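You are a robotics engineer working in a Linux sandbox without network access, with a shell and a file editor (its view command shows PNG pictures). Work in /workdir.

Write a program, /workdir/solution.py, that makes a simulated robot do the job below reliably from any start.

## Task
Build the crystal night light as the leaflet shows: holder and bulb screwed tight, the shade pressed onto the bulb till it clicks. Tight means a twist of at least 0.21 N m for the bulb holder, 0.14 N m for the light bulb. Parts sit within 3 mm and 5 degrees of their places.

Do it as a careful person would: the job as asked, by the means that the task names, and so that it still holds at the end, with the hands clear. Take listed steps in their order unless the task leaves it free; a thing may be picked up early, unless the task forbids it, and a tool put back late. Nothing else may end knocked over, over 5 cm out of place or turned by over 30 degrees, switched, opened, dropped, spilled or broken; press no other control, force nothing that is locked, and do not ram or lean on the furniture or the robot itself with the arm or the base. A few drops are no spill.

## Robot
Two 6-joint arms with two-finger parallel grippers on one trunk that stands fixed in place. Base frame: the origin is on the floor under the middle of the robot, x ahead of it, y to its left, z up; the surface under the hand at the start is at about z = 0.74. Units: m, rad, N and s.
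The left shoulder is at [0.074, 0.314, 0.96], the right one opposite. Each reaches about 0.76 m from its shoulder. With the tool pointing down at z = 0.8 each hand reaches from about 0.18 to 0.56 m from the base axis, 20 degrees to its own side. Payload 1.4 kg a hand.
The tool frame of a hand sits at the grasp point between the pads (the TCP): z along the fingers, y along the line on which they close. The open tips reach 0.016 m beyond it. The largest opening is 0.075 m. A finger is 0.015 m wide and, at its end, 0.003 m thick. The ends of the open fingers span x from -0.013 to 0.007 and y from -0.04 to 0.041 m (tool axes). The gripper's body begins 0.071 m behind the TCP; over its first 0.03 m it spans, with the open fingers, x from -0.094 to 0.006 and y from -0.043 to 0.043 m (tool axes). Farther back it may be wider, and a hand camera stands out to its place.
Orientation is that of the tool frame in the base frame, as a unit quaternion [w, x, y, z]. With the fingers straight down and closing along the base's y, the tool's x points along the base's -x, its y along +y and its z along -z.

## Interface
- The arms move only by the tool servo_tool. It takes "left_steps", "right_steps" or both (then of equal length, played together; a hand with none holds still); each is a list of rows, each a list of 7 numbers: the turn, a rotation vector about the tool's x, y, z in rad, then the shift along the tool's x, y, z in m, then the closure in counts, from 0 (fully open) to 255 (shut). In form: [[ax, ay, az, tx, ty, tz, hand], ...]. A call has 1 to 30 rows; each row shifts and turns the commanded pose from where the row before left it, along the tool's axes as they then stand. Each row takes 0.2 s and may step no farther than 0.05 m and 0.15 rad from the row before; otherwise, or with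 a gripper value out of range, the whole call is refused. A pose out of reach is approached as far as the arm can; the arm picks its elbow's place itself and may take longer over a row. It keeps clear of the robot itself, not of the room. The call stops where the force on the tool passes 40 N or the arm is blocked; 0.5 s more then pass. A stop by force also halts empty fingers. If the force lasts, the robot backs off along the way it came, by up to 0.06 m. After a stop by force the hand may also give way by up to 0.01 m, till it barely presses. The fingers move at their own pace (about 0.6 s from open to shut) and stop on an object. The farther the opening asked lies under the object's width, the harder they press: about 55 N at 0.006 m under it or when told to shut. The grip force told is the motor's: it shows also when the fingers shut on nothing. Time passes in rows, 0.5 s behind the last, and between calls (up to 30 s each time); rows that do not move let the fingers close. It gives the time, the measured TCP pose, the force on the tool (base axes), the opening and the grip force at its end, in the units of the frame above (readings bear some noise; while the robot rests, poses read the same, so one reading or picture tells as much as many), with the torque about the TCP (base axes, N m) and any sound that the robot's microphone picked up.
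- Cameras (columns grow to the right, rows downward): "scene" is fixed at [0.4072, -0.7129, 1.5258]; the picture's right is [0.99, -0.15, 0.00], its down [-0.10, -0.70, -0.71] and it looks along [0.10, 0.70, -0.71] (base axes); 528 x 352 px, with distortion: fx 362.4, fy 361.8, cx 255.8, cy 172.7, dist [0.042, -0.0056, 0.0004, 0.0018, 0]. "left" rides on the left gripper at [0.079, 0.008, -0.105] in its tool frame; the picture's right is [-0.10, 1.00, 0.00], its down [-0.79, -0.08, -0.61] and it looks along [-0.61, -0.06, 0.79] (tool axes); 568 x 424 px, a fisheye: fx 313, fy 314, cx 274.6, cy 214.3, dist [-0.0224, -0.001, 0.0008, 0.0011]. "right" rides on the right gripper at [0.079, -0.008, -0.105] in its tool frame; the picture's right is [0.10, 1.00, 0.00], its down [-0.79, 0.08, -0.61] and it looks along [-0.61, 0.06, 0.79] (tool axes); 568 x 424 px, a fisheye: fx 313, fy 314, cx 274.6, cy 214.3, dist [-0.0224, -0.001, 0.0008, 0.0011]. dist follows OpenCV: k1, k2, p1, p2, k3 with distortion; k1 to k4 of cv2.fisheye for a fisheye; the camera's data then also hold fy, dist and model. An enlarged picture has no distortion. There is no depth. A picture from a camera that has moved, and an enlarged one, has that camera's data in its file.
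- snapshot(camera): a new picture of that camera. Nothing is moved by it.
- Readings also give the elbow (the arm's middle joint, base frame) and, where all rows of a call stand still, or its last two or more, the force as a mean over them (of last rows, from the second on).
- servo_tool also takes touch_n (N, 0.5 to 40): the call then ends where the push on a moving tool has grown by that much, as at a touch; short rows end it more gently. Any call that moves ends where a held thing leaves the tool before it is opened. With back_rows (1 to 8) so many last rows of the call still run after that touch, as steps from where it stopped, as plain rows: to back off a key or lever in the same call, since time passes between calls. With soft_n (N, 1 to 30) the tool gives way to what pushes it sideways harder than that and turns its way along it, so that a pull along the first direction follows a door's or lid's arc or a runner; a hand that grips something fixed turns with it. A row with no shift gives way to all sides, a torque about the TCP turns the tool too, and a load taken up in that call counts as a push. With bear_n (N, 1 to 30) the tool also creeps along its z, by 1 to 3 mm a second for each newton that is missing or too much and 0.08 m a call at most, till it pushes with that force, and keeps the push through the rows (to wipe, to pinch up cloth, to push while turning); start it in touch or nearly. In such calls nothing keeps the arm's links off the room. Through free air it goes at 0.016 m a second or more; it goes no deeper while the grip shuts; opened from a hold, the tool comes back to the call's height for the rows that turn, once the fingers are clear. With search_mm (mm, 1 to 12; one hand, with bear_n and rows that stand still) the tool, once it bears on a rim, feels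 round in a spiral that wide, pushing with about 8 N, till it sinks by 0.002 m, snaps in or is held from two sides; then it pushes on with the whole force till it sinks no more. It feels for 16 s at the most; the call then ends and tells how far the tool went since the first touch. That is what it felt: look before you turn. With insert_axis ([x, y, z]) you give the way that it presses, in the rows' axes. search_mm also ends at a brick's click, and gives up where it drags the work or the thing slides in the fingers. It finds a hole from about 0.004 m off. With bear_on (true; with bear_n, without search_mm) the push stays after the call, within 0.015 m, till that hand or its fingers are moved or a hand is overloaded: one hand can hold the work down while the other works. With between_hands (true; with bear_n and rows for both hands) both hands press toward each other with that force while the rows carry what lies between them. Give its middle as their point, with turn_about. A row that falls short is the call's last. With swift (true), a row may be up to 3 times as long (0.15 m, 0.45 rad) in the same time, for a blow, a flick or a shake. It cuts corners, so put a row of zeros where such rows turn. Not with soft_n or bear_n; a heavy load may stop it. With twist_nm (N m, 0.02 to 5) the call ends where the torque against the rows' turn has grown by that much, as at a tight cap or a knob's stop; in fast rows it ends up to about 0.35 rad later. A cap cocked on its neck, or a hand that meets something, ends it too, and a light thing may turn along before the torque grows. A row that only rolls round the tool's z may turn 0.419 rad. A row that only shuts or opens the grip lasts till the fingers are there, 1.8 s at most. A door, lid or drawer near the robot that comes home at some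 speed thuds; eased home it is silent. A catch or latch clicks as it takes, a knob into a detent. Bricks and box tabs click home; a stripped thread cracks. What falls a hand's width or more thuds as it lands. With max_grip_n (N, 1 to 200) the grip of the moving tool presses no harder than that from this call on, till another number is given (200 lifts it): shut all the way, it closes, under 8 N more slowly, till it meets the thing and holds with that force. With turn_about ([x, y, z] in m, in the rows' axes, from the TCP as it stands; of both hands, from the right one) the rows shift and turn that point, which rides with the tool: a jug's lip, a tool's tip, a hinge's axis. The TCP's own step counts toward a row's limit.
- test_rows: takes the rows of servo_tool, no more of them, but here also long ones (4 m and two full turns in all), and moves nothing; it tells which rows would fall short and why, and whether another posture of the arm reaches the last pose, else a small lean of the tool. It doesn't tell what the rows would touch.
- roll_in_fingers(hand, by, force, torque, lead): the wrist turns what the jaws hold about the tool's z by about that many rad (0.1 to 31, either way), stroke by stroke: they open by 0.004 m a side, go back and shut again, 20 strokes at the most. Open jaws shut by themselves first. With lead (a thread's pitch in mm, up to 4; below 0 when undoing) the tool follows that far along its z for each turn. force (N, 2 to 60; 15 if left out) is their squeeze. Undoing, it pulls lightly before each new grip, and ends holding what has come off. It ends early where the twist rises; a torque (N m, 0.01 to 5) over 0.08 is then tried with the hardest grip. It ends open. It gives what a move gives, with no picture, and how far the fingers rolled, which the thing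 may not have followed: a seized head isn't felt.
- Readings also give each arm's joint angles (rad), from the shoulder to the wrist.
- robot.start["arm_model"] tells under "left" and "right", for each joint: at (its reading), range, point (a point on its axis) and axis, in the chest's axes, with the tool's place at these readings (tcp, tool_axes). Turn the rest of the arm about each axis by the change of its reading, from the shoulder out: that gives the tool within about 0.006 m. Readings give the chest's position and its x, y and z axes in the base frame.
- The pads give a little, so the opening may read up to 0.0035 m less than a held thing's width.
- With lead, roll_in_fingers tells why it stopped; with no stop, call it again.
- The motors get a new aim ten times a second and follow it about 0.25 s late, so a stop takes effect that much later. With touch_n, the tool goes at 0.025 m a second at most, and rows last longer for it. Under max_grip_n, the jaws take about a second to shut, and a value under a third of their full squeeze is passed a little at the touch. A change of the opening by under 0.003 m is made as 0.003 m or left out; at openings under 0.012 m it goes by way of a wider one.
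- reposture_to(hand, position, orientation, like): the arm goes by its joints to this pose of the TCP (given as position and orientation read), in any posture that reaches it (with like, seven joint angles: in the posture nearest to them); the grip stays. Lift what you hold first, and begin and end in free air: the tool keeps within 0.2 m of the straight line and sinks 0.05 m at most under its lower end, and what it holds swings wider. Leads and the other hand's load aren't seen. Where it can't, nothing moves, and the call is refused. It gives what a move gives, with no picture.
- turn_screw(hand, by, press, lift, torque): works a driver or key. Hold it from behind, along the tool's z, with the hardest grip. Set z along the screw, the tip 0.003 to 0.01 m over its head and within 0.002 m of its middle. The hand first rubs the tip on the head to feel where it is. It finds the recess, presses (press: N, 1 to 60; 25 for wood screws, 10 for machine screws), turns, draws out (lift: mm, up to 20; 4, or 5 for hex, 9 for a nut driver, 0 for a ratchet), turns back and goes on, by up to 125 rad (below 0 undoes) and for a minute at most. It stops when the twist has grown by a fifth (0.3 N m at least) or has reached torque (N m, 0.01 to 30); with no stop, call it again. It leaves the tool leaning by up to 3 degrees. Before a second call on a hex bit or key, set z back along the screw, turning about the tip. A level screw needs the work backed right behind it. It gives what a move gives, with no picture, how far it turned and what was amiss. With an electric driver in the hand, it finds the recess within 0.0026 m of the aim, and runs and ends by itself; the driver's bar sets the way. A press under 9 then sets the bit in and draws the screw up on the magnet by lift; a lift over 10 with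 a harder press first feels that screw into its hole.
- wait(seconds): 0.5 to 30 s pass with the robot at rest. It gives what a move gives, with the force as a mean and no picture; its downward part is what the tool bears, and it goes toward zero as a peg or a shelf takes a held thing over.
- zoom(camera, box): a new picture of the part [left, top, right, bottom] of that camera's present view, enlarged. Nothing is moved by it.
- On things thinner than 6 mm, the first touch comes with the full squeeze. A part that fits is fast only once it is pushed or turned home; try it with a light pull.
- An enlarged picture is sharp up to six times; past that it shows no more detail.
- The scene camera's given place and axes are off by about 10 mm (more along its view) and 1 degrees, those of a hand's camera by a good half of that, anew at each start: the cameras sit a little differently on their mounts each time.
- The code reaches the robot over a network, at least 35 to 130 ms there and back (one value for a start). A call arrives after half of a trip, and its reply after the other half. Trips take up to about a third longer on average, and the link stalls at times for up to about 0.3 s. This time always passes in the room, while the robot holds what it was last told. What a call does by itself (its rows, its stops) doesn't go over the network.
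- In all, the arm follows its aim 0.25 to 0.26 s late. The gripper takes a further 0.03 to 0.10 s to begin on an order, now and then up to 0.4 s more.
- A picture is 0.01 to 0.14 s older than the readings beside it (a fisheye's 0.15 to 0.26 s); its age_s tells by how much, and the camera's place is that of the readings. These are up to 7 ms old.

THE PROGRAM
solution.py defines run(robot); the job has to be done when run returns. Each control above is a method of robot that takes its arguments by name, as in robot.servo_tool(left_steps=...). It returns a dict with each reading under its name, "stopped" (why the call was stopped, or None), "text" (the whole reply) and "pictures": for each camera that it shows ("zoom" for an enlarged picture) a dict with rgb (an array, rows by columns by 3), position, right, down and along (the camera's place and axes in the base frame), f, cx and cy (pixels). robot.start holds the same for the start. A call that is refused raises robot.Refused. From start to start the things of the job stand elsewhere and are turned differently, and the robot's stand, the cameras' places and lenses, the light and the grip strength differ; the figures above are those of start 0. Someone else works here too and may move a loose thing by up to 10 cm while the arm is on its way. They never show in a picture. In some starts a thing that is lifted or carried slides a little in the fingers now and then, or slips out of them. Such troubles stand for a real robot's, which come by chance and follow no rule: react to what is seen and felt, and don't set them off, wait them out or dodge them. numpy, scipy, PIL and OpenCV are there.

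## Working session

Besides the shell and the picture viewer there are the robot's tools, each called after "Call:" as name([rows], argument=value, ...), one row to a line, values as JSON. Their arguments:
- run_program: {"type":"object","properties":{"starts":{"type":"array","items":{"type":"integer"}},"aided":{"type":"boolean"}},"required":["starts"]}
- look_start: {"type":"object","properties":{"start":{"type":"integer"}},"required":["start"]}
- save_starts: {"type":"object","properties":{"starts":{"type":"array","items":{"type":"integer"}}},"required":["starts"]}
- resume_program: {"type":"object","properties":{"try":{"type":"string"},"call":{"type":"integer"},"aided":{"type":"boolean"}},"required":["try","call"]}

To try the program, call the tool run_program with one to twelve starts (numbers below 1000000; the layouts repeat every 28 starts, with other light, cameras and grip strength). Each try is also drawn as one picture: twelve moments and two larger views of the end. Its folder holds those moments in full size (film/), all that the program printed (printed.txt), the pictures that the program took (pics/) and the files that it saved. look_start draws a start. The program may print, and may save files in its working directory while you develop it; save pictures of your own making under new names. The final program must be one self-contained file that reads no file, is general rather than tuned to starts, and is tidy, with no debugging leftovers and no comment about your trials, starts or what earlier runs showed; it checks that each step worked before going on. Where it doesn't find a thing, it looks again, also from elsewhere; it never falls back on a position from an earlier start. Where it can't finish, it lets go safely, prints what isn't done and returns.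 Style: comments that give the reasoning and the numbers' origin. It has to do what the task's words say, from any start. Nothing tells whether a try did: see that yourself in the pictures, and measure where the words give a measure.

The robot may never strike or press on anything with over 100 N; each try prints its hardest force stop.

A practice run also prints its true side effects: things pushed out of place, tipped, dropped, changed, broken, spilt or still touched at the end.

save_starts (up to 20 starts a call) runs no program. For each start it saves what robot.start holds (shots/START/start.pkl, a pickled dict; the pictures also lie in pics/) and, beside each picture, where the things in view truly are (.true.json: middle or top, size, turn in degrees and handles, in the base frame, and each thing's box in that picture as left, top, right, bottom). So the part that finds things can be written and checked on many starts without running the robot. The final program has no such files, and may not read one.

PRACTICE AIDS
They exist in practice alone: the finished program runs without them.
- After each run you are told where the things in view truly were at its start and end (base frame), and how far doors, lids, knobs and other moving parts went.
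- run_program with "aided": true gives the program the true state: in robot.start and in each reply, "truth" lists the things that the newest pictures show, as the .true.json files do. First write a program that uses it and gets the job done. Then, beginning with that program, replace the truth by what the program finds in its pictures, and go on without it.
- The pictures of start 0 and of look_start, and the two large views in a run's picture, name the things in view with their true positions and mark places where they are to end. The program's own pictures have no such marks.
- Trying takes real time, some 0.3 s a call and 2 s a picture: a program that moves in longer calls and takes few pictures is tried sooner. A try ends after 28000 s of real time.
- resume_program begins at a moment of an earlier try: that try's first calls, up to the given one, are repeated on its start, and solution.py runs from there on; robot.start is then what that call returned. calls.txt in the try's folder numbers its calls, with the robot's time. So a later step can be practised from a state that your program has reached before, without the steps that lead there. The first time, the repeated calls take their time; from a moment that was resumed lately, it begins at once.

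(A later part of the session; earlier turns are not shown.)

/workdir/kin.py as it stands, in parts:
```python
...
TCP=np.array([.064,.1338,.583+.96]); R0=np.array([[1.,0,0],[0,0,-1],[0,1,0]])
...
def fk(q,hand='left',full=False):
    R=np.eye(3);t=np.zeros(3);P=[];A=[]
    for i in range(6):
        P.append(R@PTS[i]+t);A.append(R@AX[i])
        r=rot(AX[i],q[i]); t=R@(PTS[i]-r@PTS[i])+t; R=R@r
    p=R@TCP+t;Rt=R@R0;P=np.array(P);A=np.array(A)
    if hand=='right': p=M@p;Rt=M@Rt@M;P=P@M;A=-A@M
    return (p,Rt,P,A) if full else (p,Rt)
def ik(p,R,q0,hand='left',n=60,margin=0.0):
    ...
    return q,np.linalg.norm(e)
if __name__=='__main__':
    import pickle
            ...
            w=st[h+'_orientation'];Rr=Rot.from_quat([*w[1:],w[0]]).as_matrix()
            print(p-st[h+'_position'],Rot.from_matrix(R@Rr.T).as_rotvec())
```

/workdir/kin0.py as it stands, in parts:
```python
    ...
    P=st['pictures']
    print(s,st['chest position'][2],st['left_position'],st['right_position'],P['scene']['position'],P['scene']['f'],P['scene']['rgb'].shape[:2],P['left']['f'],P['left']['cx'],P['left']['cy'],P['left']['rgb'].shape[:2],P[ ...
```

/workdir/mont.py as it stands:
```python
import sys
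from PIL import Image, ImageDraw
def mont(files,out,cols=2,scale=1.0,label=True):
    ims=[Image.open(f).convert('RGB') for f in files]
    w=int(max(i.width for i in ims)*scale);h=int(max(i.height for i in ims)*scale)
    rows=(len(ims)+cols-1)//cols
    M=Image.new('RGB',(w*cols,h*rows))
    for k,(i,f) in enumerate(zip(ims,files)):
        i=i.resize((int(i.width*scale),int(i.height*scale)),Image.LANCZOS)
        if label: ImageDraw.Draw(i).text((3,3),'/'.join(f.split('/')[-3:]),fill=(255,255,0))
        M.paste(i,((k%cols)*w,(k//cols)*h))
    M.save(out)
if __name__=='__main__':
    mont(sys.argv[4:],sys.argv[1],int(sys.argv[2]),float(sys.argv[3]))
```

Call:
run_program(starts=[0,2,4], aided=true)

```text
start 0: the program ran to its end; ended at 46 s after 39 calls; force stops 0; side effects: none; picture: runs/004_start0/film.png
truly, at the start (base frame, m): night light foot middle [0.462, 0.001, 0.838], turned -28.0 degrees; bronze collar middle [0.309, 0.271, 0.746], turned 84.0 degrees; large crystal ball middle [0.505, 0.295, 0.769], turned 93.0 degrees; brass bead middle [0.348, 0.17, 0.75], turned -96.0 degrees; small crystal ball middle [0.567, 0.428, 0.758], turned 89.0 degrees; drip dish middle [0.594, 0.269, 0.759], turned 88.0 degrees; candle sleeve middle [0.459, 0.206, 0.767], turned 9.0 degrees; bulb holder middle [0.406, -0.357, 0.763], turned 60.0 degrees; light bulb middle [0.481, -0.183, 0.756], turned -77.0 degrees; small lampshade middle [0.529, -0.346, 0.795], turned -84.0 degrees; lampshade board middle [0.458, -0.345, 0.751], turned -97.0 degrees; folded blue t-shirt middle [0.465, -0.76, 0.771], turned -89.0 degrees; folded blue t-shirt middle [0.475, -0.756, 0.75], turned -91.0 degrees; crystal ball board middle [0.495, 0.247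, 0.749], turned -96.0 degrees
truly, at the end (base frame, m): night light foot middle [0.462, 0.001, 0.838], turned -28.0 degrees; bronze collar middle [0.309, 0.271, 0.746], turned 84.0 degrees; large crystal ball middle [0.505, 0.295, 0.769], turned 93.0 degrees; brass bead middle [0.348, 0.17, 0.75], turned -96.0 degrees; small crystal ball middle [0.567, 0.428, 0.758], turned 89.0 degrees; drip dish middle [0.594, 0.269, 0.759], turned 88.0 degrees; candle sleeve middle [0.459, 0.206, 0.767], turned 9.0 degrees; bulb holder middle [0.406, -0.357, 0.763], turned 60.0 degrees; light bulb middle [0.481, -0.183, 0.756], turned -77.0 degrees; small lampshade middle [0.529, -0.346, 0.795], turned -84.0 degrees; crystal ball board middle [0.495, 0.247, 0.749], turned -96.0 degrees; lampshade board middle [0.458, -0.345, 0.751], turned -97.0 degrees; folded blue t-shirt middle [0.465, -0.76, 0.771], turned -89.0 degrees
4.0406 -0.2383] [0.8, -0.2, 0.4] [-0.063, 0.403, 0.0, 1.497, 1.346, 1.58, -0.066]
left 7.4 [0.415 0.247 0.9  ] [-46.6  76.4  -3.6] [ 0.0942 -3.8119 -0.2382] [0.6, 0.7, 0.7] [-0.061, 0.452, 0.0, 1.627, 1.169, 1.58, -0.065]
left 9.2 [0.375 0.247 0.86 ] [-46.9  75.7 -14.6] [ 0.4583 -1.7187  0.    ] [2.8, 0.0, -0.1] [-0.07, 0.262, 0.0, 2.08, 0.768, 1.576, -0.07]
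left 10.7 [0.445 0.247 0.95 ] [-60.3  76.8 -26.1] [-0.3361 -9.7122  0.0745] [-3.4, -0.1, -1.0] [-0.061, 0.654, 0.0, 1.26, 1.496, 1.581, -0.059]
left 13.1 [0.375 0.247 0.95 ] [-63.4  75.9 -34.3] [ 0.8637 -7.135   0.651 ] [0.9, 0.1, 1.4] [-0.084, -0.155, 0.0, 2.217, 0.78, 1.562, -0.072]
left 15.5 [0.395 0.327 0.95 ] [-67.7  68.8 -35.5] [-0.5801 -7.9625  0.7088] [-2.9, -0.5, -0.7] [-0.199, 0.195, 0.0, 1.883, 1.061, 1.648, -0.705]
left 17.8 [0.495 0.347 0.95 ] [-73.2  72.9 -19.9] [-0.6497 -7.519   1.1619] [-2.6, 0.5, -0.9] [-0.147, 0.372, 0.0, 1.611, 1.068, 1.712, -1.344]
left 21.8 [0.415 0.197 0.95 ] [-63.8  81.6 -34.6] [ 0.7415 -6.6027 -0.1942] [1.8, 0.9, 0.2] [-0.037, 0.284, 0.0, 1.773, 1.124, 1.497, 0.476]
left 24.1 [0.495 0.167 0.98 ] [-71.5  80.6 -19.2] [ 0.8845 -8.132  -0.1285] [-1.9, 0.1, -0.5] [-0.035, 0.342, 0.0, 1.529, 1.194, 1.421, 1.18]
left 27.3 [0.415 0.247 0.95 ] [-64.9  71.8 -33.4] [-0.2728 -6.2159  0.8298] [2.0, 0.5, 0.5] [-0.059, 0.326, 0.0, 1.71, 1.171, 1.567, -0.045]
left 29.2 [0.415 0.327 0.95 ] [-68.6  76.  -30.1] [ 1.1811 -7.41    0.724 ] [-2.5, -0.5, -0.3] [-0.438, 0.459, 0.0, 1.546, 1.314, 1.29, -0.44]
left 31.6 [0.415 0.167 0.98 ] [-73.4  72.1 -32.2] [-1.0291 -7.4902 -0.2838] [-1.9, 0.0, -0.7] [0.333, 0.358, 0.0, 1.578, 1.358, 1.871, 0.342]
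left 33.6 [0.415 0.247 0.95 ] [-63.3  77.1 -32.8] [ 0.7749 -6.6775  0.9676] [1.6, 0.4, 1.0] [-0.066, 0.325, 0.0, 1.707, 1.166, 1.587, -0.049]
left 35.5 [0.335 0.247 0.95 ] [-64.   74.5 -41. ] [ 0.8027 -7.1096  0.5734] [0.4, -0.8, 0.7] [-0.082, -0.141, 0.0, 2.227, 0.932, 1.576, -0.072]
left 37.9 [0.495 0.247 0.95 ] [-68.7  76.6 -18.6] [ 0.3427 -8.2812 -0.03  ] [-3.3, -0.6, 0.0] [-0.056, 0.586, 0.0, 1.264, 1.321, 1.578, -0.056]
left 40.3 [0.395 0.097 1.   ] [-64.8  73.2 -37.6] [ 0.4269 -7.823  -0.3826] [1.3, -1.0, 1.7] [0.389, 0.297, 0.0, 1.56, 1.323, 1.564, 0.382]
left 43.2 [0.395 0.397 1.   ] [-74.3  71.  -34.9] [ 0.2042 -7.9374  1.018 ] [-2.0, -0.7, -0.2] [-0.497, 0.321, 0.0, 1.517, 1.335, 1.588, -0.48]
left 45.4 [0.415 0.247 0.95 ] [-65.3  76.1 -30.5] [ 0.3126 -6.9067 -0.3725] [2.2, 0.7, -0.1] [-0.065, 0.311, 0.0, 1.716, 1.166, 1.58, -0.07]

start 2: the program ran to its end; ended at 45 s after 39 calls; force stops 0; side effects: none; picture: runs/004_start2/film.png
truly, at the start (base frame, m): night light foot middle [0.456, 0.031, 0.838], turned -136.0 degrees; bronze collar middle [0.511, 0.411, 0.751], turned 48.0 degrees; large crystal ball middle [0.387, 0.209, 0.769], turned -176.0 degrees; brass bead middle [0.279, 0.359, 0.754], turned -163.0 degrees; small crystal ball middle [0.514, 0.24, 0.764], turned 0.0 degrees; drip dish middle [0.342, 0.411, 0.759], turned 62.0 degrees; candle sleeve middle [0.303, 0.319, 0.767], turned -35.0 degrees; bulb holder middle [0.396, -0.114, 0.763], turned -58.0 degrees; light bulb middle [0.327, -0.314, 0.764], turned 14.0 degrees; small lampshade middle [0.504, -0.167, 0.793], turned 178.0 degrees; lampshade board middle [0.377, -0.223, 0.751], turned -105.0 degrees; folded blue t-shirt middle [0.415, -0.66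, 0.771], turned -89.0 degrees; folded blue t-shirt middle [0.425, -0.655, 0.75], turned -91.0 degrees; crystal ball board middle [0.397, 0.303, 0.749], turned -74.0 degrees
truly, at the end (base frame, m): night light foot middle [0.456, 0.031, 0.838], turned -136.0 degrees; bronze collar middle [0.511, 0.411, 0.751], turned 48.0 degrees; large crystal ball middle [0.387, 0.209, 0.769], turned -176.0 degrees; brass bead middle [0.279, 0.359, 0.754], turned -163.0 degrees; small crystal ball middle [0.514, 0.24, 0.764], turned 0.0 degrees; drip dish middle [0.342, 0.411, 0.759], turned 62.0 degrees; candle sleeve middle [0.303, 0.319, 0.767], turned -35.0 degrees; bulb holder middle [0.396, -0.114, 0.763], turned -58.0 degrees; light bulb middle [0.327, -0.314, 0.764], turned 14.0 degrees; small lampshade middle [0.504, -0.167, 0.793], turned 178.0 degrees; crystal ball board middle [0.397, 0.303, 0.749], turned -74.0 degrees; folded blue t-shirt middle [0.415, -0.66, 0.771], turned -89.0 degrees; folded blue t-shirt middle [0.425, -0.655, 0.75], turned -91.0 degrees; lampshade board middle [0.377, -0.223, 0.751], turned -105.0 degrees
 -2.6615 -0.7049] [-0.5, 0.2, 1.0] [-0.11, 0.183, 0.0, 1.744, 1.342, 1.59, -0.12]
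left 7.0 [0.317 0.303 0.9  ] [-12.2  32.6   8.7] [ 0.1784 -2.6615 -0.5908] [0.3, 0.5, 0.7] [-0.11, 0.23, 0.0, 1.885, 1.154, 1.59, -0.12]
left 8.8 [0.277 0.303 0.86 ] [-11.9  31.    2.7] [ 0.4584 -0.8021  0.4584] [1.3, 0.0, 0.9] [-0.131, 0.023, 0.0, 2.285, 0.819, 1.578, -0.122]
left 10.3 [0.347 0.303 0.95 ] [-15.6  32.4  -9.2] [-0.6345 -7.5076 -0.2118] [-3.1, -0.3, -0.3] [-0.099, 0.463, 0.0, 1.504, 1.478, 1.593, -0.103]
left 12.7 [0.277 0.303 0.95 ] [-20.5  31.1  -8.2] [ 0.5307 -3.8948  0.5065] [0.3, 0.1, -0.1] [-0.162, -0.335, 0.0, 2.239, 0.995, 1.543, -0.15]
left 15.0 [0.297 0.383 0.95 ] [-21.6  26.1 -12.4] [-0.3801 -5.4064  0.6932] [-1.6, -1.0, -0.5] [-0.276, 0.035, 0.0, 1.977, 1.162, 1.663, -0.782]
left 17.4 [0.397 0.403 0.95 ] [-29.8  29.8  -2.1] [-0.6488 -3.8781  1.1111] [-2.3, -1.1, -0.2] [-0.206, 0.22, 0.0, 1.74, 1.147, 1.717, -1.403]
left 21.4 [0.317 0.253 0.95 ] [-20.   34.9 -10. ] [ 0.7343 -3.0449 -0.3193] [1.2, 0.3, 1.2] [-0.075, 0.122, 0.0, 1.883, 1.241, 1.504, 0.438]
left 23.7 [0.397 0.223 0.98 ] [-24.5  35.8  -2. ] [ 1.0493 -4.9433 -0.2064] [-2.1, -0.1, -1.3] [-0.073, 0.197, 0.0, 1.646, 1.285, 1.422, 1.14]
left 26.9 [0.317 0.303 0.95 ] [-20.2  27.4  -8.2] [-0.511  -3.1189  0.7351] [2.6, -0.5, 1.3] [-0.108, 0.162, 0.0, 1.829, 1.271, 1.573, -0.096]
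left 28.8 [0.317 0.383 0.95 ] [-22.2  32.1  -8.7] [ 1.2972 -4.3328  0.9874] [-1.0, -0.9, -1.4] [-0.524, 0.342, 0.0, 1.642, 1.405, 1.333, -0.518]
left 31.2 [0.317 0.223 0.98 ] [-25.1  30.6  -9. ] [-0.8959 -4.8132 -0.289 ] [-1.8, 0.8, -1.2] [0.337, 0.19, 0.0, 1.714, 1.435, 1.857, 0.342]
left 33.2 [0.317 0.303 0.95 ] [-21.1  33.7  -7.5] [ 0.7647 -4.0405  0.8532] [0.7, 0.1, 1.6] [-0.12, 0.148, 0.0, 1.84, 1.258, 1.593, -0.103]
left 35.0 [0.237 0.303 0.95 ] [-19.9  34.3 -12.6] [ 0.5733 -4.013   0.5733] [0.6, -0.2, 1.0] [-0.187, -0.319, 0.0, 2.251, 1.14, 1.569, -0.178]
left 37.1 [0.397 0.303 0.95 ] [-21.9  34.4  -0.1] [-0.3726 -5.4142 -0.3127] [-2.8, 1.0, -0.6] [-0.103, 0.422, 0.0, 1.447, 1.353, 1.573, -0.108]
left 39.5 [0.297 0.153 1.   ] [-18.1  33.1 -11.9] [ 0.2826 -4.9561 -0.7151] [1.6, -1.1, 0.8] [0.394, 0.131, 0.0, 1.674, 1.421, 1.543, 0.38]
left 42.5 [0.297 0.453 1.   ] [-24.3  30.1 -10.4] [ 0.1741 -5.0706  0.6752] [-1.8, -2.0, -1.3] [-0.595, 0.23, 0.0, 1.548, 1.433, 1.62, -0.581]
left 44.6 [0.317 0.303 0.95 ] [-21.3  33.   -8.5] [ 0.2726 -3.1189 -0.8293] [1.7, 0.6, 0.9] [-0.113, 0.159, 0.0, 1.834, 1.265, 1.59, -0.127]

start 4: the program ran to its end; ended at 45 s after 39 calls; force stops 0; side effects: none; picture: runs/004_start4/film.png
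truly, at the start (base frame, m): night light foot middle [0.47, 0.04, 0.838], turned 76.0 degrees; bronze collar middle [0.477, 0.427, 0.753], turned -126.0 degrees; large crystal ball middle [0.364, 0.453, 0.769], turned 14.0 degrees; brass bead middle [0.27, 0.211, 0.746], turned 66.0 degrees; small crystal ball middle [0.302, 0.296, 0.764], turned -133.0 degrees; drip dish middle [0.291, 0.37, 0.759], turned -92.0 degrees; candle sleeve middle [0.316, 0.222, 0.751], turned -3.0 degrees; bulb holder middle [0.216, -0.317, 0.755], turned 134.0 degrees; light bulb middle [0.218, -0.153, 0.761], turned 92.0 degrees; small lampshade middle [0.399, -0.266, 0.795], turned 106.0 degrees; crystal ball board middle [0.341, 0.368, 0.749], turned -92.0 degrees; lampshade board middle [0.367, -0.184, 0.751], turned -78.0 degrees; folded blue t-shirt middle [0.365, -0.66, 0.771], turned -89.0 degrees; folded blue t-shirt middle [0.375, -0.655, 0.75], turned -91.0 degrees; night light leaflet middle [0.697, 0.148, 0.873], turned -77.0 degrees
truly, at the end (base frame, m): night light foot middle [0.47, 0.04, 0.838], turned 76.0 degrees; bronze collar middle [0.477, 0.427, 0.753], turned -126.0 degrees; large crystal ball middle [0.364, 0.453, 0.769], turned 14.0 degrees; brass bead middle [0.27, 0.211, 0.746], turned 66.0 degrees; small crystal ball middle [0.302, 0.296, 0.764], turned -133.0 degrees; drip dish middle [0.291, 0.37, 0.759], turned -92.0 degrees; candle sleeve middle [0.316, 0.222, 0.751], turned -3.0 degrees; bulb holder middle [0.216, -0.317, 0.755], turned 134.0 degrees; light bulb middle [0.218, -0.153, 0.761], turned 92.0 degrees; small lampshade middle [0.399, -0.266, 0.795], turned 106.0 degrees; crystal ball board middle [0.341, 0.368, 0.749], turned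 -92.0 degrees; folded blue t-shirt middle [0.365, -0.66, 0.771], turned -89.0 degrees; folded blue t-shirt middle [0.375, -0.655, 0.75], turned -91.0 degrees; lampshade board middle [0.367, -0.184, 0.751], turned -78.0 degrees
 0.368 0.95 ] [ 1.2 -2.5  1.4] [-0.655   0.2125  0.4024] [1.7, 1.1, 1.6] [-0.243, 0.105, 0.0, 1.874, 1.337, 1.6, -0.234]
left 7.3 [0.261 0.368 0.9  ] [ 2.2 -2.5  5.1] [-0.4365 -0.5964  0.2682] [0.2, -0.3, 0.2] [-0.241, 0.141, 0.0, 2.021, 1.143, 1.6, -0.234]
left 9.1 [0.221 0.368 0.86 ] [ 0.3 -1.1  0.6] [0.8021 1.0313 0.3438] [1.0, -0.4, 0.5] [-0.302, -0.08, 0.0, 2.402, 0.833, 1.588, -0.297]
left 10.7 [0.291 0.368 0.95 ] [  5.9   1.2 -10. ] [-0.6091 -4.4928 -0.0998] [-2.3, -0.3, -1.0] [-0.206, 0.398, 0.0, 1.627, 1.468, 1.635, -0.201]
left 13.1 [0.221 0.368 0.95 ] [-3.3  1.2 -0.4] [ 0.769  -0.4407  0.4123] [0.9, 0.0, 0.8] [-0.374, -0.394, 0.0, 2.244, 1.117, 1.518, -0.363]
left 15.5 [0.241 0.448 0.95 ] [-2.9 -5.9 -6.5] [-0.6489 -1.4028  0.3549] [-1.6, -1.7, -0.6] [-0.428, -0.003, 0.0, 2.007, 1.222, 1.691, -0.941]
left 17.8 [0.341 0.468 0.95 ] [-11.2  -3.4  -4.4] [-1.1192 -0.319   1.0029] [-1.7, 0.4, -1.1] [-0.328, 0.166, 0.0, 1.817, 1.166, 1.726, -1.531]
left 21.8 [0.261 0.318 0.95 ] [-1.3  4.6 -3.6] [ 0.4147 -0.1653 -0.6133] [1.8, 0.9, 1.1] [-0.213, 0.047, 0.0, 1.955, 1.302, 1.527, 0.295]
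left 24.2 [0.341 0.288 0.98 ] [-6.1  4.2 -3.5] [ 1.1335 -1.2472 -0.2582] [-2.3, -0.8, -1.3] [-0.19, 0.131, 0.0, 1.733, 1.342, 1.436, 1.023]
left 27.4 [0.261 0.368 0.95 ] [ 0.1 -4.1 -3.9] [-0.9975  0.0983  0.4324] [2.6, 0.2, 1.3] [-0.241, 0.103, 0.0, 1.899, 1.318, 1.595, -0.232]
left 29.4 [0.261 0.448 0.95 ] [-4.7  0.5 -3.9] [ 1.2078 -0.4684  0.4288] [-2.1, -1.3, -0.5] [-0.653, 0.346, 0.0, 1.642, 1.484, 1.405, -0.644]
left 31.8 [0.261 0.288 0.98 ] [-5.5 -2.4 -5.1] [-1.1937 -0.8456 -0.2635] [-2.5, 0.1, -0.4] [0.255, 0.072, 0.0, 1.852, 1.452, 1.852, 0.253]
left 33.8 [0.261 0.368 0.95 ] [-3.8  2.   2.8] [ 0.9832 -1.1674  0.7192] [-1.3, -0.5, 1.5] [-0.25, 0.061, 0.0, 1.908, 1.318, 1.623, -0.23]
left 35.5 [0.181 0.368 0.95 ] [-2.  -0.8 -0.6] [ 0.6875 -0.4584  0.5729] [0.2, 0.3, 1.3] [-0.384, -0.38, 0.0, 2.251, 1.26, 1.581, -0.374]
left 37.7 [0.341 0.368 0.95 ] [-3.9  0.  -3.5] [-0.8293 -1.5102 -0.2726] [-2.3, 0.0, -0.1] [-0.199, 0.358, 0.0, 1.571, 1.36, 1.588, -0.204]
left 40.1 [0.241 0.218 1.   ] [ 4.5  0.5 -5.4] [ 0.2927 -1.7389 -0.601 ] [1.4, -0.5, 1.0] [0.319, 0.016, 0.0, 1.787, 1.478, 1.532, 0.304]
left 43.1 [0.241 0.518 1.   ] [-2.4 -5.2 -3.2] [-0.1684 -1.6246  0.7052] [-1.8, -1.9, -1.3] [-0.716, 0.241, 0.0, 1.524, 1.492, 1.663, -0.698]
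left 45.3 [0.261 0.368 0.95 ] [ 1.1 -0.7 -3.2] [ 0.1684  0.4407 -0.7048] [3.1, 0.9, 0.7] [-0.236, 0.108, 0.0, 1.892, 1.318, 1.618, -0.244]
```

```bash
cd /workdir; ls runs
```

```text
001_start0
003_start0
004_start0
004_start2
004_start4
```

```bash
cd /workdir; python3 - <<'EOF'
import pickle
L,T=pickle.load(open('runs/004_start0/log.pkl','rb'))
std=None
for e in L:
    if e[0]=='move':
        r=e[4]
        ex={k:v for k,v in r.items() if not k.startswith(('left_','right_','chest','text','truth','time','stopped'))}
        print(e[1],r['time'],ex)
EOF
python3 mont.py v/a.png 3 1.0 $(ls runs/004_start0/pics/*_left.png | sed -n '2p;4p;5p;6p;9p;13p')
```

```text
right 1.8 {"right joints allow a turn about the tool's z of": [2.793, -1.396]}
left 3.8 {'left hand out of reach, approached as far as the arm can': 'row 7 (row 7: joint 4 at its end (1 is at the shoulder); short by 0.021 m and 0.017 rad)', "left joints allow a turn about the tool's z of": [2.094, -2.094]}
left 5.6 {"left joints allow a turn about the tool's z of": [2.094, -2.094]}
left 7.4 {"left joints allow a turn about the tool's z of": [2.094, -2.094]}
left 9.2 {"left joints allow a turn about the tool's z of": [2.094, -2.269]}
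left 10.7 {'left hand out of reach, approached as far as the arm can': 'row 4 (row 4: joint 4 at its end (1 is at the shoulder); short by 0.022 m and 0.087 rad)', "left joints allow a turn about the tool's z of": [2.094, -2.094]}
left 13.1 {"left joints allow a turn about the tool's z of": [2.094, -2.269]}
left 15.5 {"left joints allow a turn about the tool's z of": [1.222, -2.967]}
left 17.8 {"left joints allow a turn about the tool's z of": [0.698, -3.491]}
left 21.8 {"left joints allow a turn about the tool's z of": [2.618, -1.571]}
left 24.1 {"left joints allow a turn about the tool's z of": [3.316, -0.698]}
left 27.3 {"left joints allow a turn about the tool's z of": [2.094, -2.094]}
left 29.2 {"left joints allow a turn about the tool's z of": [1.571, -2.618]}
left 31.6 {"left joints allow a turn about the tool's z of": [2.443, -1.745]}
left 33.6 {"left joints allow a turn about the tool's z of": [2.094, -2.094]}
left 35.5 {"left joints allow a turn about the tool's z of": [2.094, -2.269]}
left 37.9 {"left joints allow a turn about the tool's z of": [2.094, -2.094]}
left 40.3 {"left joints allow a turn about the tool's z of": [2.618, -1.745]}
left 43.2 {"left joints allow a turn about the tool's z of": [1.571, -2.618]}
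left 45.4 {"left joints allow a turn about the tool's z of": [2.094, -2.094]}
```

View /workdir/v/a.png

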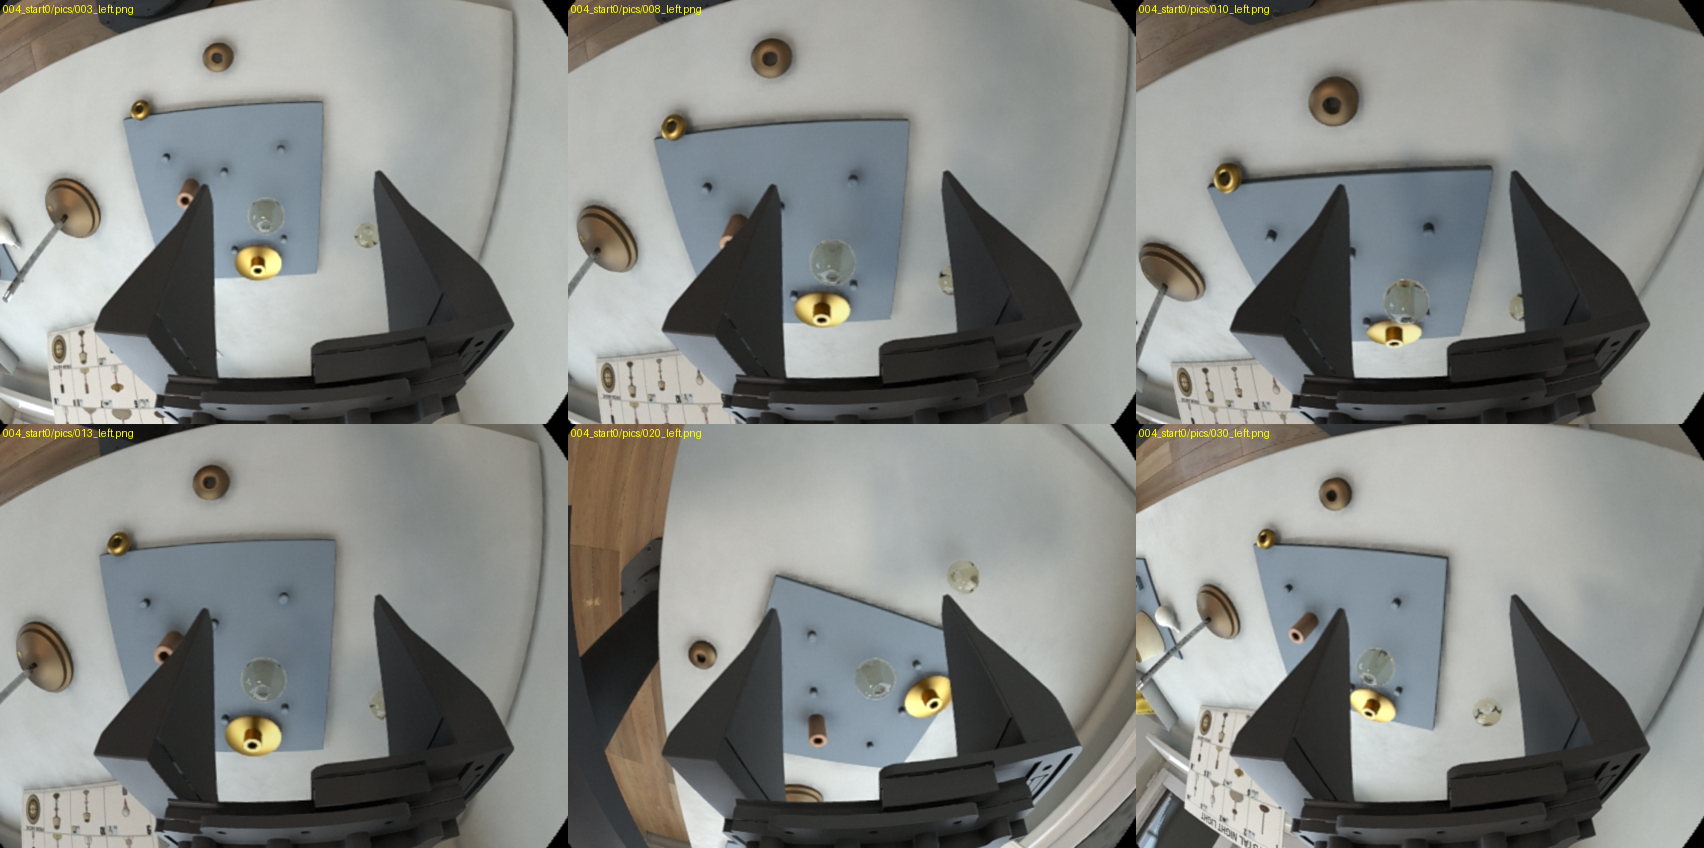

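```bash
cd /workdir; cat > an1.py <<'EOF'
import pickle,sys,numpy as np,cv2
from scipy.spatial.transform import Rotation as Rot
from scipy.optimize import least_squares
from scipy.ndimage import map_coordinates
from kin import *
np.set_printoptions(precision=2,suppress=True,linewidth=170)
def proj(P,pic,c,R):
    X=(P-c)@R;r=np.hypot(X[:,0],X[:,1]);th=np.arctan2(r,X[:,2]);k=pic['dist']
    td=th*(1+k[0]*th**2+k[1]*th**4+k[2]*th**6+k[3]*th**8)
    return np.c_[pic['f']*td*X[:,0]/r+pic['cx'],pic['fy']*td*X[:,1]/r+pic['cy']]
def fitboard(pic,b,init):
    rgb=pic['rgb'].astype(float)
    c0=np.array(pic['position']);R0=np.c_[pic['right'],pic['down'],pic['along']]
    U,_,V=np.linalg.svd(R0);R0=U@V
    Rz=Rot.from_euler('z',b['yaw'],degrees=True).as_matrix()
    C=np.array([[.12,.13,0],[-.12,.13,0],[-.12,-.13,0],[.12,-.13,0]])@Rz.T+[*b['centre'][:2],.748]
    t=np.linspace(.03,.97,60)[:,None]
    P=np.concatenate([C[i]*(1-t)+C[(i+1)%4]*t for i in range(4)]);D=np.repeat([C[(i+1)%4]-C[i] for i in range(4)],60,0)
    blue=(rgb[...,2]-rgb[...,0])/(rgb.sum(2)/3+40);g=rgb.mean(2)
    x=init.copy()
    def cam(x): return c0+x[:3],Rot.from_rotvec(x[3:]).as_matrix()@R0
    for W in [30,15,6,3,3]:
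        u=proj(P,pic,*cam(x));d=proj(P+D*.01,pic,*cam(x))-u;d/=np.linalg.norm(d,axis=1)[:,None]
        n=np.c_[d[:,1],-d[:,0]];cen=proj(C.mean(0)[None],pic,*cam(x));n*=np.sign(((u-cen)*n).sum(1))[:,None]
        s=np.arange(-W-5,W+5.01,.25);S=u[:,None]+s[None,:,None]*n[:,None]
        B=map_coordinates(blue,[S[...,1],S[...,0]],order=1);G=map_coordinates(g,[S[...,1],S[...,0]],order=1)
        E=map_coordinates(rgb[...,2]-rgb[...,0],[S[...,1],S[...,0]],order=1)
        sc=(E[:,:-8]-E[:,8:]);sc[:,:16]=0;sc[:,-16:]=0
        k=sc.argmax(1);i=np.arange(len(k));ok=(sc[i,k]>10)&(B[i,np.maximum(k-10,0)]>.12)&(G[i,np.minimum(k+20,len(s)-1)]>80)&(G[i,np.maximum(k-10,0)]>70)
        T=u+(s[k+4])[:,None]*n
        r=least_squares(lambda x:np.r_[((proj(P[ok],pic,*cam(x))-T[ok])*n[ok]).sum(1),x[:3]*20,x[3:]*3],x,loss='cauchy',f_scale=W/8);x=r.x
    return x,cam(x),[ok[i*60:i*60+60].sum() for i in range(4)],np.median(np.abs(r.fun)),c0,R0
if __name__=='__main__':
  for run in sys.argv[1:]:
    L,T=pickle.load(open(f'runs/{run}/log.pkl','rb'))
    b=[t for t in T if t['name']=='crystal ball board'][0];x=np.zeros(6);out=[]
    print(run)
    for e in L:
        if e[0]!='pic':continue
        x,(c,R),n,res,c0,R0=fitboard(e[2],b,x if 0 else np.zeros(6))
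        r=e[3];w=r['left_orientation'];Rt=Rot.from_quat([*w[1:],w[0]]).as_matrix();p=np.array(r['left_position'])
        dR=R@R0.T;tcp=c+dR@(p-c0)
        q=np.delete(r['left_joint angles'],2)
        print(q,'tcp',(tcp-p)*1000,'rot',np.degrees(x[3:]),'toolrot',np.degrees(Rt.T@x[3:]),np.array(n),round(res,2))
        out.append((q,p,Rt,tcp,dR@Rt,min(n),res))
    pickle.dump(out,open(f'runs/{run}/an1.pkl','wb'))
EOF
python3 an1.py 004_start0 004_start2 004_start4 | cut -c1-160 | awk 'NR%2==1'
```

```text
004_start0
[-0.06  0.4   1.5   1.35  1.58 -0.07] tcp [ 2.49 -5.73 -0.18] rot [ 2.58 -0.87 -1.48] toolrot [-2.72 -0.86  1.2 ] [19 60 56 43] 0.23
[-0.07  0.26  2.08  0.77  1.58 -0.07] tcp [-4.35 -6.19  0.01] rot [ 2.93 -1.27 -1.45] toolrot [-2.89 -1.28  1.53] [17 57  4 29] 0.26
[-0.08 -0.15  2.22  0.78  1.56 -0.07] tcp [ 1.55 -5.55  3.16] rot [ 2.81 -0.68 -0.34] toolrot [-2.58 -0.72  1.14] [14 54  4 58] 0.24
[-0.15  0.37  1.61  1.07  1.71 -1.34] tcp [-7.52 -4.89  1.38] rot [ 2.65 -0.28 -0.44] toolrot [-1.31  2.3   0.57] [24 46  8 37] 0.23
[-0.04  0.34  1.53  1.19  1.42  1.18] tcp [ 7.12  0.54 -1.1 ] rot [ 3.23 -1.03 -0.83] toolrot [-0.3  -3.25  1.23] [36 51 48 38] 0.23
[-0.44  0.46  1.55  1.31  1.29 -0.44] tcp [ 0.71 -5.07 -0.25] rot [ 2.72  0.17 -1.59] toolrot [-2.79  0.6   1.34] [14 60 52 50] 0.24
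[-0.07  0.33  1.71  1.17  1.59 -0.05] tcp [ 2.32 -3.85 -1.13] rot [ 2.42 -0.82 -1.13] toolrot [-2.46 -0.88  0.98] [13 60 52 42] 0.22
[-0.06  0.59  1.26  1.32  1.58 -0.06] tcp [ 2.3  -6.74 -0.05] rot [ 2.83 -0.77 -1.06] toolrot [-2.86 -0.78  0.97] [16 60 52 60] 0.24
[-0.5   0.32  1.52  1.33  1.59 -0.48] tcp [ 1.13 -5.32 -0.02] rot [ 2.26  0.25 -1.25] toolrot [-2.31  0.2   1.16] [ 9 23 56 60] 0.24
004_start2
[-0.11  0.18  1.74  1.34  1.59 -0.12] tcp [6.03 1.78 5.56] rot [1.63 0.15 1.73] toolrot [-1.39  0.17 -1.93] [16 16 60 17] 0.18
[-0.13  0.02  2.29  0.82  1.58 -0.12] tcp [  0.15  21.08 -28.12] rot [-6.42 -6.96 -1.12] toolrot [ 6.49 -6.92  0.97] [ 9 12 58 19] 0.32
[-0.16 -0.34  2.24  0.99  1.54 -0.15] tcp [2.04 3.5  4.15] rot [ 0.31 -0.04  1.92] toolrot [-0.77 -0.02 -1.79] [12 24 60 17] 0.25
[-0.21  0.22  1.74  1.15  1.72 -1.4 ] tcp [2.3  0.43 2.08] rot [-0.67 -0.68  2.08] toolrot [-0.09 -0.74 -2.17] [14 41 23 16] 0.25
[-0.07  0.2   1.65  1.28  1.42  1.14] tcp [-1.15  7.7   3.18] rot [0.92 0.7  1.87] toolrot [-0.74 -0.76 -1.93] [21 41 56 46] 0.23
[-0.52  0.34  1.64  1.41  1.33 -0.52] tcp [-8.11 36.33 -9.8 ] rot [-9.26 -3.35  2.11] toolrot [ 9.49 -3.37 -0.1 ] [ 8 42 60 10] 0.24
[-0.12  0.15  1.84  1.26  1.59 -0.1 ] tcp [3.56 4.92 3.18] rot [ 0.94 -0.39  1.74] toolrot [-0.74 -0.38 -1.83] [13 15 60 14] 0.22
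[-0.1   0.42  1.45  1.35  1.57 -0.11] tcp [2.54 6.77 2.31] rot [ 0.3  -0.87  1.94] toolrot [-0.15 -0.88 -1.95] [ 6 33 33 16] 0.23
[-0.59  0.23  1.55  1.43  1.62 -0.58] tcp [4.55 3.42 4.43] rot [ 0.55 -0.49  1.84] toolrot [-0.38 -0.5  -1.88] [14 42 60 30] 0.23
004_start4
[-0.24  0.1   1.87  1.34  1.6  -0.23] tcp [ 3.79  0.23 -3.91] rot [-2.57 -0.15 -1.29] toolrot [ 2.3  -0.11  1.72] [41 32 54 57] 0.25
[-0.3  -0.08  2.4   0.83  1.59 -0.3 ] tcp [ 4.29 -0.93 -4.12] rot [-2.02  0.29 -1.7 ] toolrot [1.98 0.28 1.74] [40 28 30 29] 0.34
[-0.37 -0.39  2.24  1.12  1.52 -0.36] tcp [ 4.51 -1.46 -4.09] rot [-1.6   0.05 -1.83] toolrot [1.91 0.04 1.51] [45 36 59 56] 0.27
[-0.33  0.17  1.82  1.17  1.73 -1.53] tcp [ 4.32 -4.27 -6.42] rot [-2.78  0.75 -1.13] toolrot [ 1.5  -2.33  1.38] [28 58 51 41] 0.25
[-0.19  0.13  1.73  1.34  1.44  1.02] tcp [-3.43  3.67 -1.67] rot [-1.61 -0.36 -1.41] toolrot [0.68 1.4  1.51] [47 30 59 60] 0.25
[-0.65  0.35  1.64  1.48  1.41 -0.64] tcp [ 7.03 -1.35 -3.33] rot [-2.14 -1.25 -0.74] toolrot [ 2.01 -0.81  1.42] [50 31 60 55] 0.26
[-0.25  0.06  1.91  1.32  1.62 -0.23] tcp [ 4.03  2.04 -3.34] rot [-2.4   0.11 -1.23] toolrot [2.18 0.12 1.59] [43 32 59 37] 0.25
[-0.2   0.36  1.57  1.36  1.59 -0.2 ] tcp [ 4.62  1.39 -3.04] rot [-2.31  0.11 -1.14] toolrot [2.12 0.12 1.47] [42 53  6 47] 0.25
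[-0.72  0.24  1.52  1.49  1.66 -0.7 ] tcp [ 5.94 -0.97 -5.16] rot [-2.75 -1.39 -1.29] toolrot [ 2.55 -1.35  1.68] [29 60 60 48] 0.25
```

```bash
cd /workdir; cat > an2.py <<'EOF'
import pickle,sys,numpy as np
from scipy.spatial.transform import Rotation as Rot
from scipy.optimize import least_squares
from kin import *
np.set_printoptions(precision=2,suppress=True,linewidth=170)
for run in sys.argv[1:]:
    D=[d for d in pickle.load(open(f'runs/{run}/an1.pkl','rb'))]
    med=np.median([d[3]-d[1] for d in D],0)
    D=[d for d in D if d[5]>=9 and np.linalg.norm(d[3]-d[1]-med)<.016]
    Q=[ik(d[1],d[2],d[0])[0] for d in D]
    def res(x):
        o=[]
        for q,d in zip(Q,D):
            p,R=fk(q+x[:6]);p=p+R@x[6:9];R=R@Rot.from_rotvec(x[9:12]).as_matrix()
            o.append(np.r_[(p-d[3])*1000,Rot.from_matrix(R@d[4].T).as_rotvec()*200])
        return np.r_[np.concatenate(o),x[:6]/.05,x[6:9]/.004,x[9:12]/.01]
    r=least_squares(res,np.zeros(12),loss='soft_l1')
    print(run,len(D),np.degrees(r.x[:6]),r.x[6:9]*1000,np.degrees(r.x[9:]))
    print(r.fun[:-12].reshape(-1,6).T.round(1))
EOF
python3 an2.py 004_start0 004_start2 004_start4
```

```text
004_start0 16 [ 1.17 -0.24  1.48 -1.77  2.87  0.02] [-2.45 -7.8  -5.47] [ 0.2  -0.52  0.06]
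[[-1.5  1.  -0.1 -7.1 -0.3 -0.4  0.3 -0.1  0.6 -0.8  0.4  0.1  1.3  0.   2.   0.2]
 [-0.5 -0.3 -0.1  0.1  0.5 -0.6  0.   2.7  0.7  0.  -1.9  0.2 -0.5  1.3 -0.3  0.9]
 [-0.1 -0.2 -0.6  2.7  1.1 -0.4 -0.8 -1.   0.7 -0.7  0.9 -0.5  0.1  0.4  0.8 -0.7]
 [-0.2  0.3 -0.1 -0.4  0.5 -0.   0.2 -0.6 -0.4  0.5  1.   0.3 -0.5 -0.9  1.2 -0.4]
 [ 2.3 -0.1 -0.4  6.9  0.1 -0.6  0.7 -1.3  0.   0.6 -0.2 -0.2 -0.5  0.9  0.4 -1.2]
 [ 2.5  0.  -0.3 -0.2  0.2  0.4 -0.2 -0.1  0.2 -0.  -0.8  0.2 -0.8  0.4 -0.1  0.3]]
004_start2 10 [-0.42  0.26 -0.02  0.08  0.13  1.33] [-4.06  3.39 -4.55] [-0.59 -0.75 -0.09]
[[ 1.1 -2.  -8.8  0.1  0.2  0.4  0.3  0.3 -1.8  0.6]
 [-1.7  2.8 -0.2  0.7 -1.3 -0.8  0.2 -0.3  0.9 -0.1]
 [ 0.2 -2.4  3.8  0.5  0.8 -0.1 -0.7  0.1 -1.2  0.2]
 [ 0.8 -2.7 -1.7  0.1  0.9  0.2  0.2 -0.3  0.4 -0.1]
 [ 1.5 -2.   8.2 -1.3 -0.1 -0.5  0.5 -0.1  0.3 -0.1]
 [ 1.8 -0.  -0.2  0.2 -1.3  0.2 -0.2  0.  -0.2  0.4]]
004_start4 18 [-0.36  0.29 -0.31  1.02 -1.62 -1.92] [-6.43  3.31  3.85] [ 0.23 -0.61  0.03]
[[-0.7 -0.  -0.9  0.4 -9.   1.1 -0.9 -0.1 -0.1 -0.5 -0.4 -1.4  0.6 -0.2  1.1  0.7 -0.5  0.1]
 [ 2.8  0.3 -1.   1.2 -3.2  1.5 -0.7 -3.2  0.2  0.1  0.1  0.3 -1.4 -1.4  1.5 -2.9  1.2 -0.5]
 [-0.4 -0.2 -1.1  0.6  3.9  1.8  0.9 -0.2  0.4 -1.  -0.4 -1.2 -0.2 -0.7  1.4  1.5 -0.  -0.4]
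 [-1.3  0.7  1.4 -0.4  0.  -0.5  1.2  0.5 -0.6  0.8  1.2 -0.6 -0.3  0.2 -0.5 -1.7  1.3 -0.6]
 [-0.2  0.2 -0.4 -1.5 10.4 -1.1  1.3 -0.3  0.1  1.  -0.2 -0.4  0.3 -0.6 -0.7  1.4  1.5 -0.3]
 [-0.2  0.3 -0.1  0.6 -0.1 -0.1  0.1 -1.3 -0.3  0.   0.   0.2  0.1 -0.1  0.   0.4 -0.2  0.1]]
```

```bash
cd /workdir
cat > reach.py <<'EOF'
from kin import *
def rv(v): return Rot.from_rotvec(v).as_matrix()
DOWN=np.diag([-1.,1,-1])
def ori(yaw=0,pitch=0): return rv([0,0,np.radians(yaw)])@DOWN@rv([0,np.radians(pitch),0])
if __name__=='__main__':
  for pitch,yaws in [(0,[0]),(0,[90]),(15,[0]),(15,[90]),(35,[0]),(35,[90]),(-20,[0]),(-45,[0]),(-90,[0])]:
    print('pitch',pitch,'yaw',yaws,end=': ')
    for z in [.76,.8,.9,.95,.98,1.0,1.02,1.05,1.12]:
        ok=[];q=np.array([0,.2,1.7,1.2,1.57,0])
        for r in np.arange(.1,.8,.01):
            q,e=ik(np.array([.06+r,.3,z]),ori(yaws[0],pitch),q,margin=.03,n=25)
            if e<1e-4: ok.append(r)
        print(f'z{z}:',f'{min(ok):.2f}-{max(ok):.2f}' if ok else '-',end=' ')
    print()
EOF
python3 reach.py
```

```text
pitch 0 yaw [0]: z0.76: 0.10-0.49 z0.8: 0.10-0.48 z0.9: 0.10-0.45 z0.95: 0.10-0.41 z0.98: 0.10-0.37 z1.0: 0.11-0.34 z1.02: 0.17-0.28 z1.05: - z1.12: - 
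pitch 0 yaw [90]: z0.76: 0.10-0.53 z0.8: 0.10-0.52 z0.9: 0.10-0.49 z0.95: 0.10-0.45 z0.98: 0.11-0.41 z1.0: 0.15-0.38 z1.02: 0.20-0.32 z1.05: - z1.12: - 
pitch 15 yaw [0]: z0.76: 0.10-0.42 z0.8: 0.10-0.41 z0.9: 0.10-0.35 z0.95: 0.10-0.29 z0.98: 0.14-0.19 z1.0: - z1.02: - z1.05: - z1.12: - 
pitch 15 yaw [90]: z0.76: 0.10-0.52 z0.8: 0.10-0.52 z0.9: 0.10-0.48 z0.95: 0.10-0.45 z0.98: 0.12-0.41 z1.0: 0.16-0.37 z1.02: 0.23-0.31 z1.05: - z1.12: - 
pitch 35 yaw [0]: z0.76: 0.10-0.32 z0.8: 0.10-0.31 z0.9: 0.10-0.22 z0.95: - z0.98: - z1.0: - z1.02: - z1.05: - z1.12: - 
pitch 35 yaw [90]: z0.76: 0.10-0.50 z0.8: 0.10-0.50 z0.9: 0.10-0.47 z0.95: 0.10-0.43 z0.98: 0.16-0.38 z1.0: 0.22-0.33 z1.02: - z1.05: - z1.12: - 
pitch -20 yaw [0]: z0.76: 0.15-0.57 z0.8: 0.11-0.57 z0.9: 0.10-0.54 z0.95: 0.10-0.52 z0.98: 0.10-0.50 z1.0: 0.10-0.49 z1.02: 0.10-0.47 z1.05: 0.12-0.44 z1.12: - 
pitch -45 yaw [0]: z0.76: 0.26-0.67 z0.8: 0.25-0.67 z0.9: 0.12-0.65 z0.95: 0.10-0.63 z0.98: 0.10-0.62 z1.0: 0.10-0.61 z1.02: 0.10-0.60 z1.05: 0.10-0.58 z1.12: 0.10-0.52 
pitch -90 yaw [0]: z0.76: - z0.8: - z0.9: 0.48-0.77 z0.95: 0.35-0.77 z0.98: 0.33-0.77 z1.0: 0.30-0.76 z1.02: 0.26-0.76 z1.05: 0.28-0.75 z1.12: 0.17-0.73 
```

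```bash
cd /workdir; (sed -n '1,/^if __name__/p' kin.py | sed '$d'; cat <<'EOF'
import pickle,time
def pose(r,h):
    w=r[h+'_orientation'];return np.array(r[h+'_position']),Rot.from_quat([*w[1:],w[0]]).as_matrix()
def rv(v): return Rot.from_rotvec(v).as_matrix()
DOWN=np.diag([-1.,1,-1])
def ori(yaw=0,pitch=0,roll=0):
    return rv([0,0,np.radians(yaw)])@DOWN@rv([0,np.radians(pitch),0])@rv([np.radians(roll),0,0])
LOG=[]
F=open('log.txt','w')
np.set_printoptions(precision=4,suppress=True,linewidth=200)
def log(*a): print(*a,file=F,flush=True)
STD=('left_','right_','chest','text','truth','time','stopped','pictures','left joints','right joints')
class Arm:
    def __init__(s,robot,h):
        s.robot=robot;s.h=h;s.g=0;s.r=robot.start;s.qc=s.q()
    def q(s): return np.delete(s.r[s.h+'_joint angles'],2)
    def play(s,Q,still=3,**kw):
        rows=[];p,R=fk(s.qc,s.h)
        for q in Q:
            p2,R2=fk(q,s.h);rows.append([*Rot.from_matrix(R.T@R2).as_rotvec(),*(R.T@(p2-p)),s.g]);p,R=p2,R2;s.qc=np.array(q)
        rows+=[[0]*6+[s.g]]*still
        for i in range(0,len(rows),30):
            s.r=s.robot.servo_tool(**{s.h+'_steps':[[float(x) for x in r] for r in rows[i:i+30]]},**kw)
            s.note()
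            if s.r['stopped']: break
    def note(s):
        log(s.h,s.r['time'],s.r['stopped'],np.array(s.r[s.h+'_position']),(s.q()-s.qc)*1000,s.r[s.h+'_contact_force'],s.r[s.h+'_gripper_width'],{k:v for k,v in s.r.items() if not k.startswith(STD)})
        LOG.append(('move',s.h,s.qc.copy(),{k:v for k,v in s.r.items() if k!='pictures'}))
    def goq(s,q,step=.04,**kw):
        n=1
        while True:
            Q=[s.qc+(q-s.qc)*i/n for i in range(n+1)];P=[fk(x,s.h) for x in Q]
            if all(np.linalg.norm(a[0]-b[0])<step and Rot.from_matrix(a[1].T@b[1]).magnitude()<.14 for a,b in zip(P,P[1:])):break
            n+=1
        s.play(Q[1:],**kw)
    def go(s,p,R,**kw):
        q,e=ik(np.array(p,float),R,s.qc,s.h,margin=.02)
        if e>1e-3: log('UNREACH',p,e)
        s.goq(q,**kw)
    def snap(s):
        r=s.robot.snapshot(camera=s.h);LOG.append(('pic',s.h,r['pictures'][s.h],{k:v for k,v in s.r.items() if k!='pictures'}));return r
EOF
) > src/x1.py
cat > src/e2.py <<'EOF'
def run(robot):
    L=Arm(robot,'left');R=Arm(robot,'right')
    for A,p,o in [(L,[.33,.25,.9],ori(0,0)),(R,[.45,-.25,.95],ori(0,-80))]:
        A.go(p,o);q0=A.qc.copy()
        pp,RR=fk(q0,A.h);w=Rot.from_matrix(RR).as_quat()
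        A.r=robot.reposture_to(hand=A.h,position=list(map(float,pp)),orientation=[float(w[3]),*map(float,w[:3])]);A.note()
        amp=np.array([1,1,1,2,2,2])*.001
        for k in [0,5,10,15,20,25,30,35,30,25,20,15,10,5,0,-5,-10,-15,-20,-25,-30,-35,-20,-10,0,10,20,21,22,23,24,25,26]:
            A.goq(q0+k*amp,still=3)
        A.r=robot.wait(seconds=3);A.note()
        # decaying dither
        A.play([q0+k*amp for k in [-25,-25,20,20,-16,-16,12,12,-9,-9,6,6,-3,-3,0]])
        A.go([.25,.45 if A.h=='left' else -.45,1.0],ori(0,-20))
    pickle.dump(LOG,open('log.pkl','wb'))
EOF
cat src/x1.py src/e2.py > solution.py
```

```text
(no output)
```

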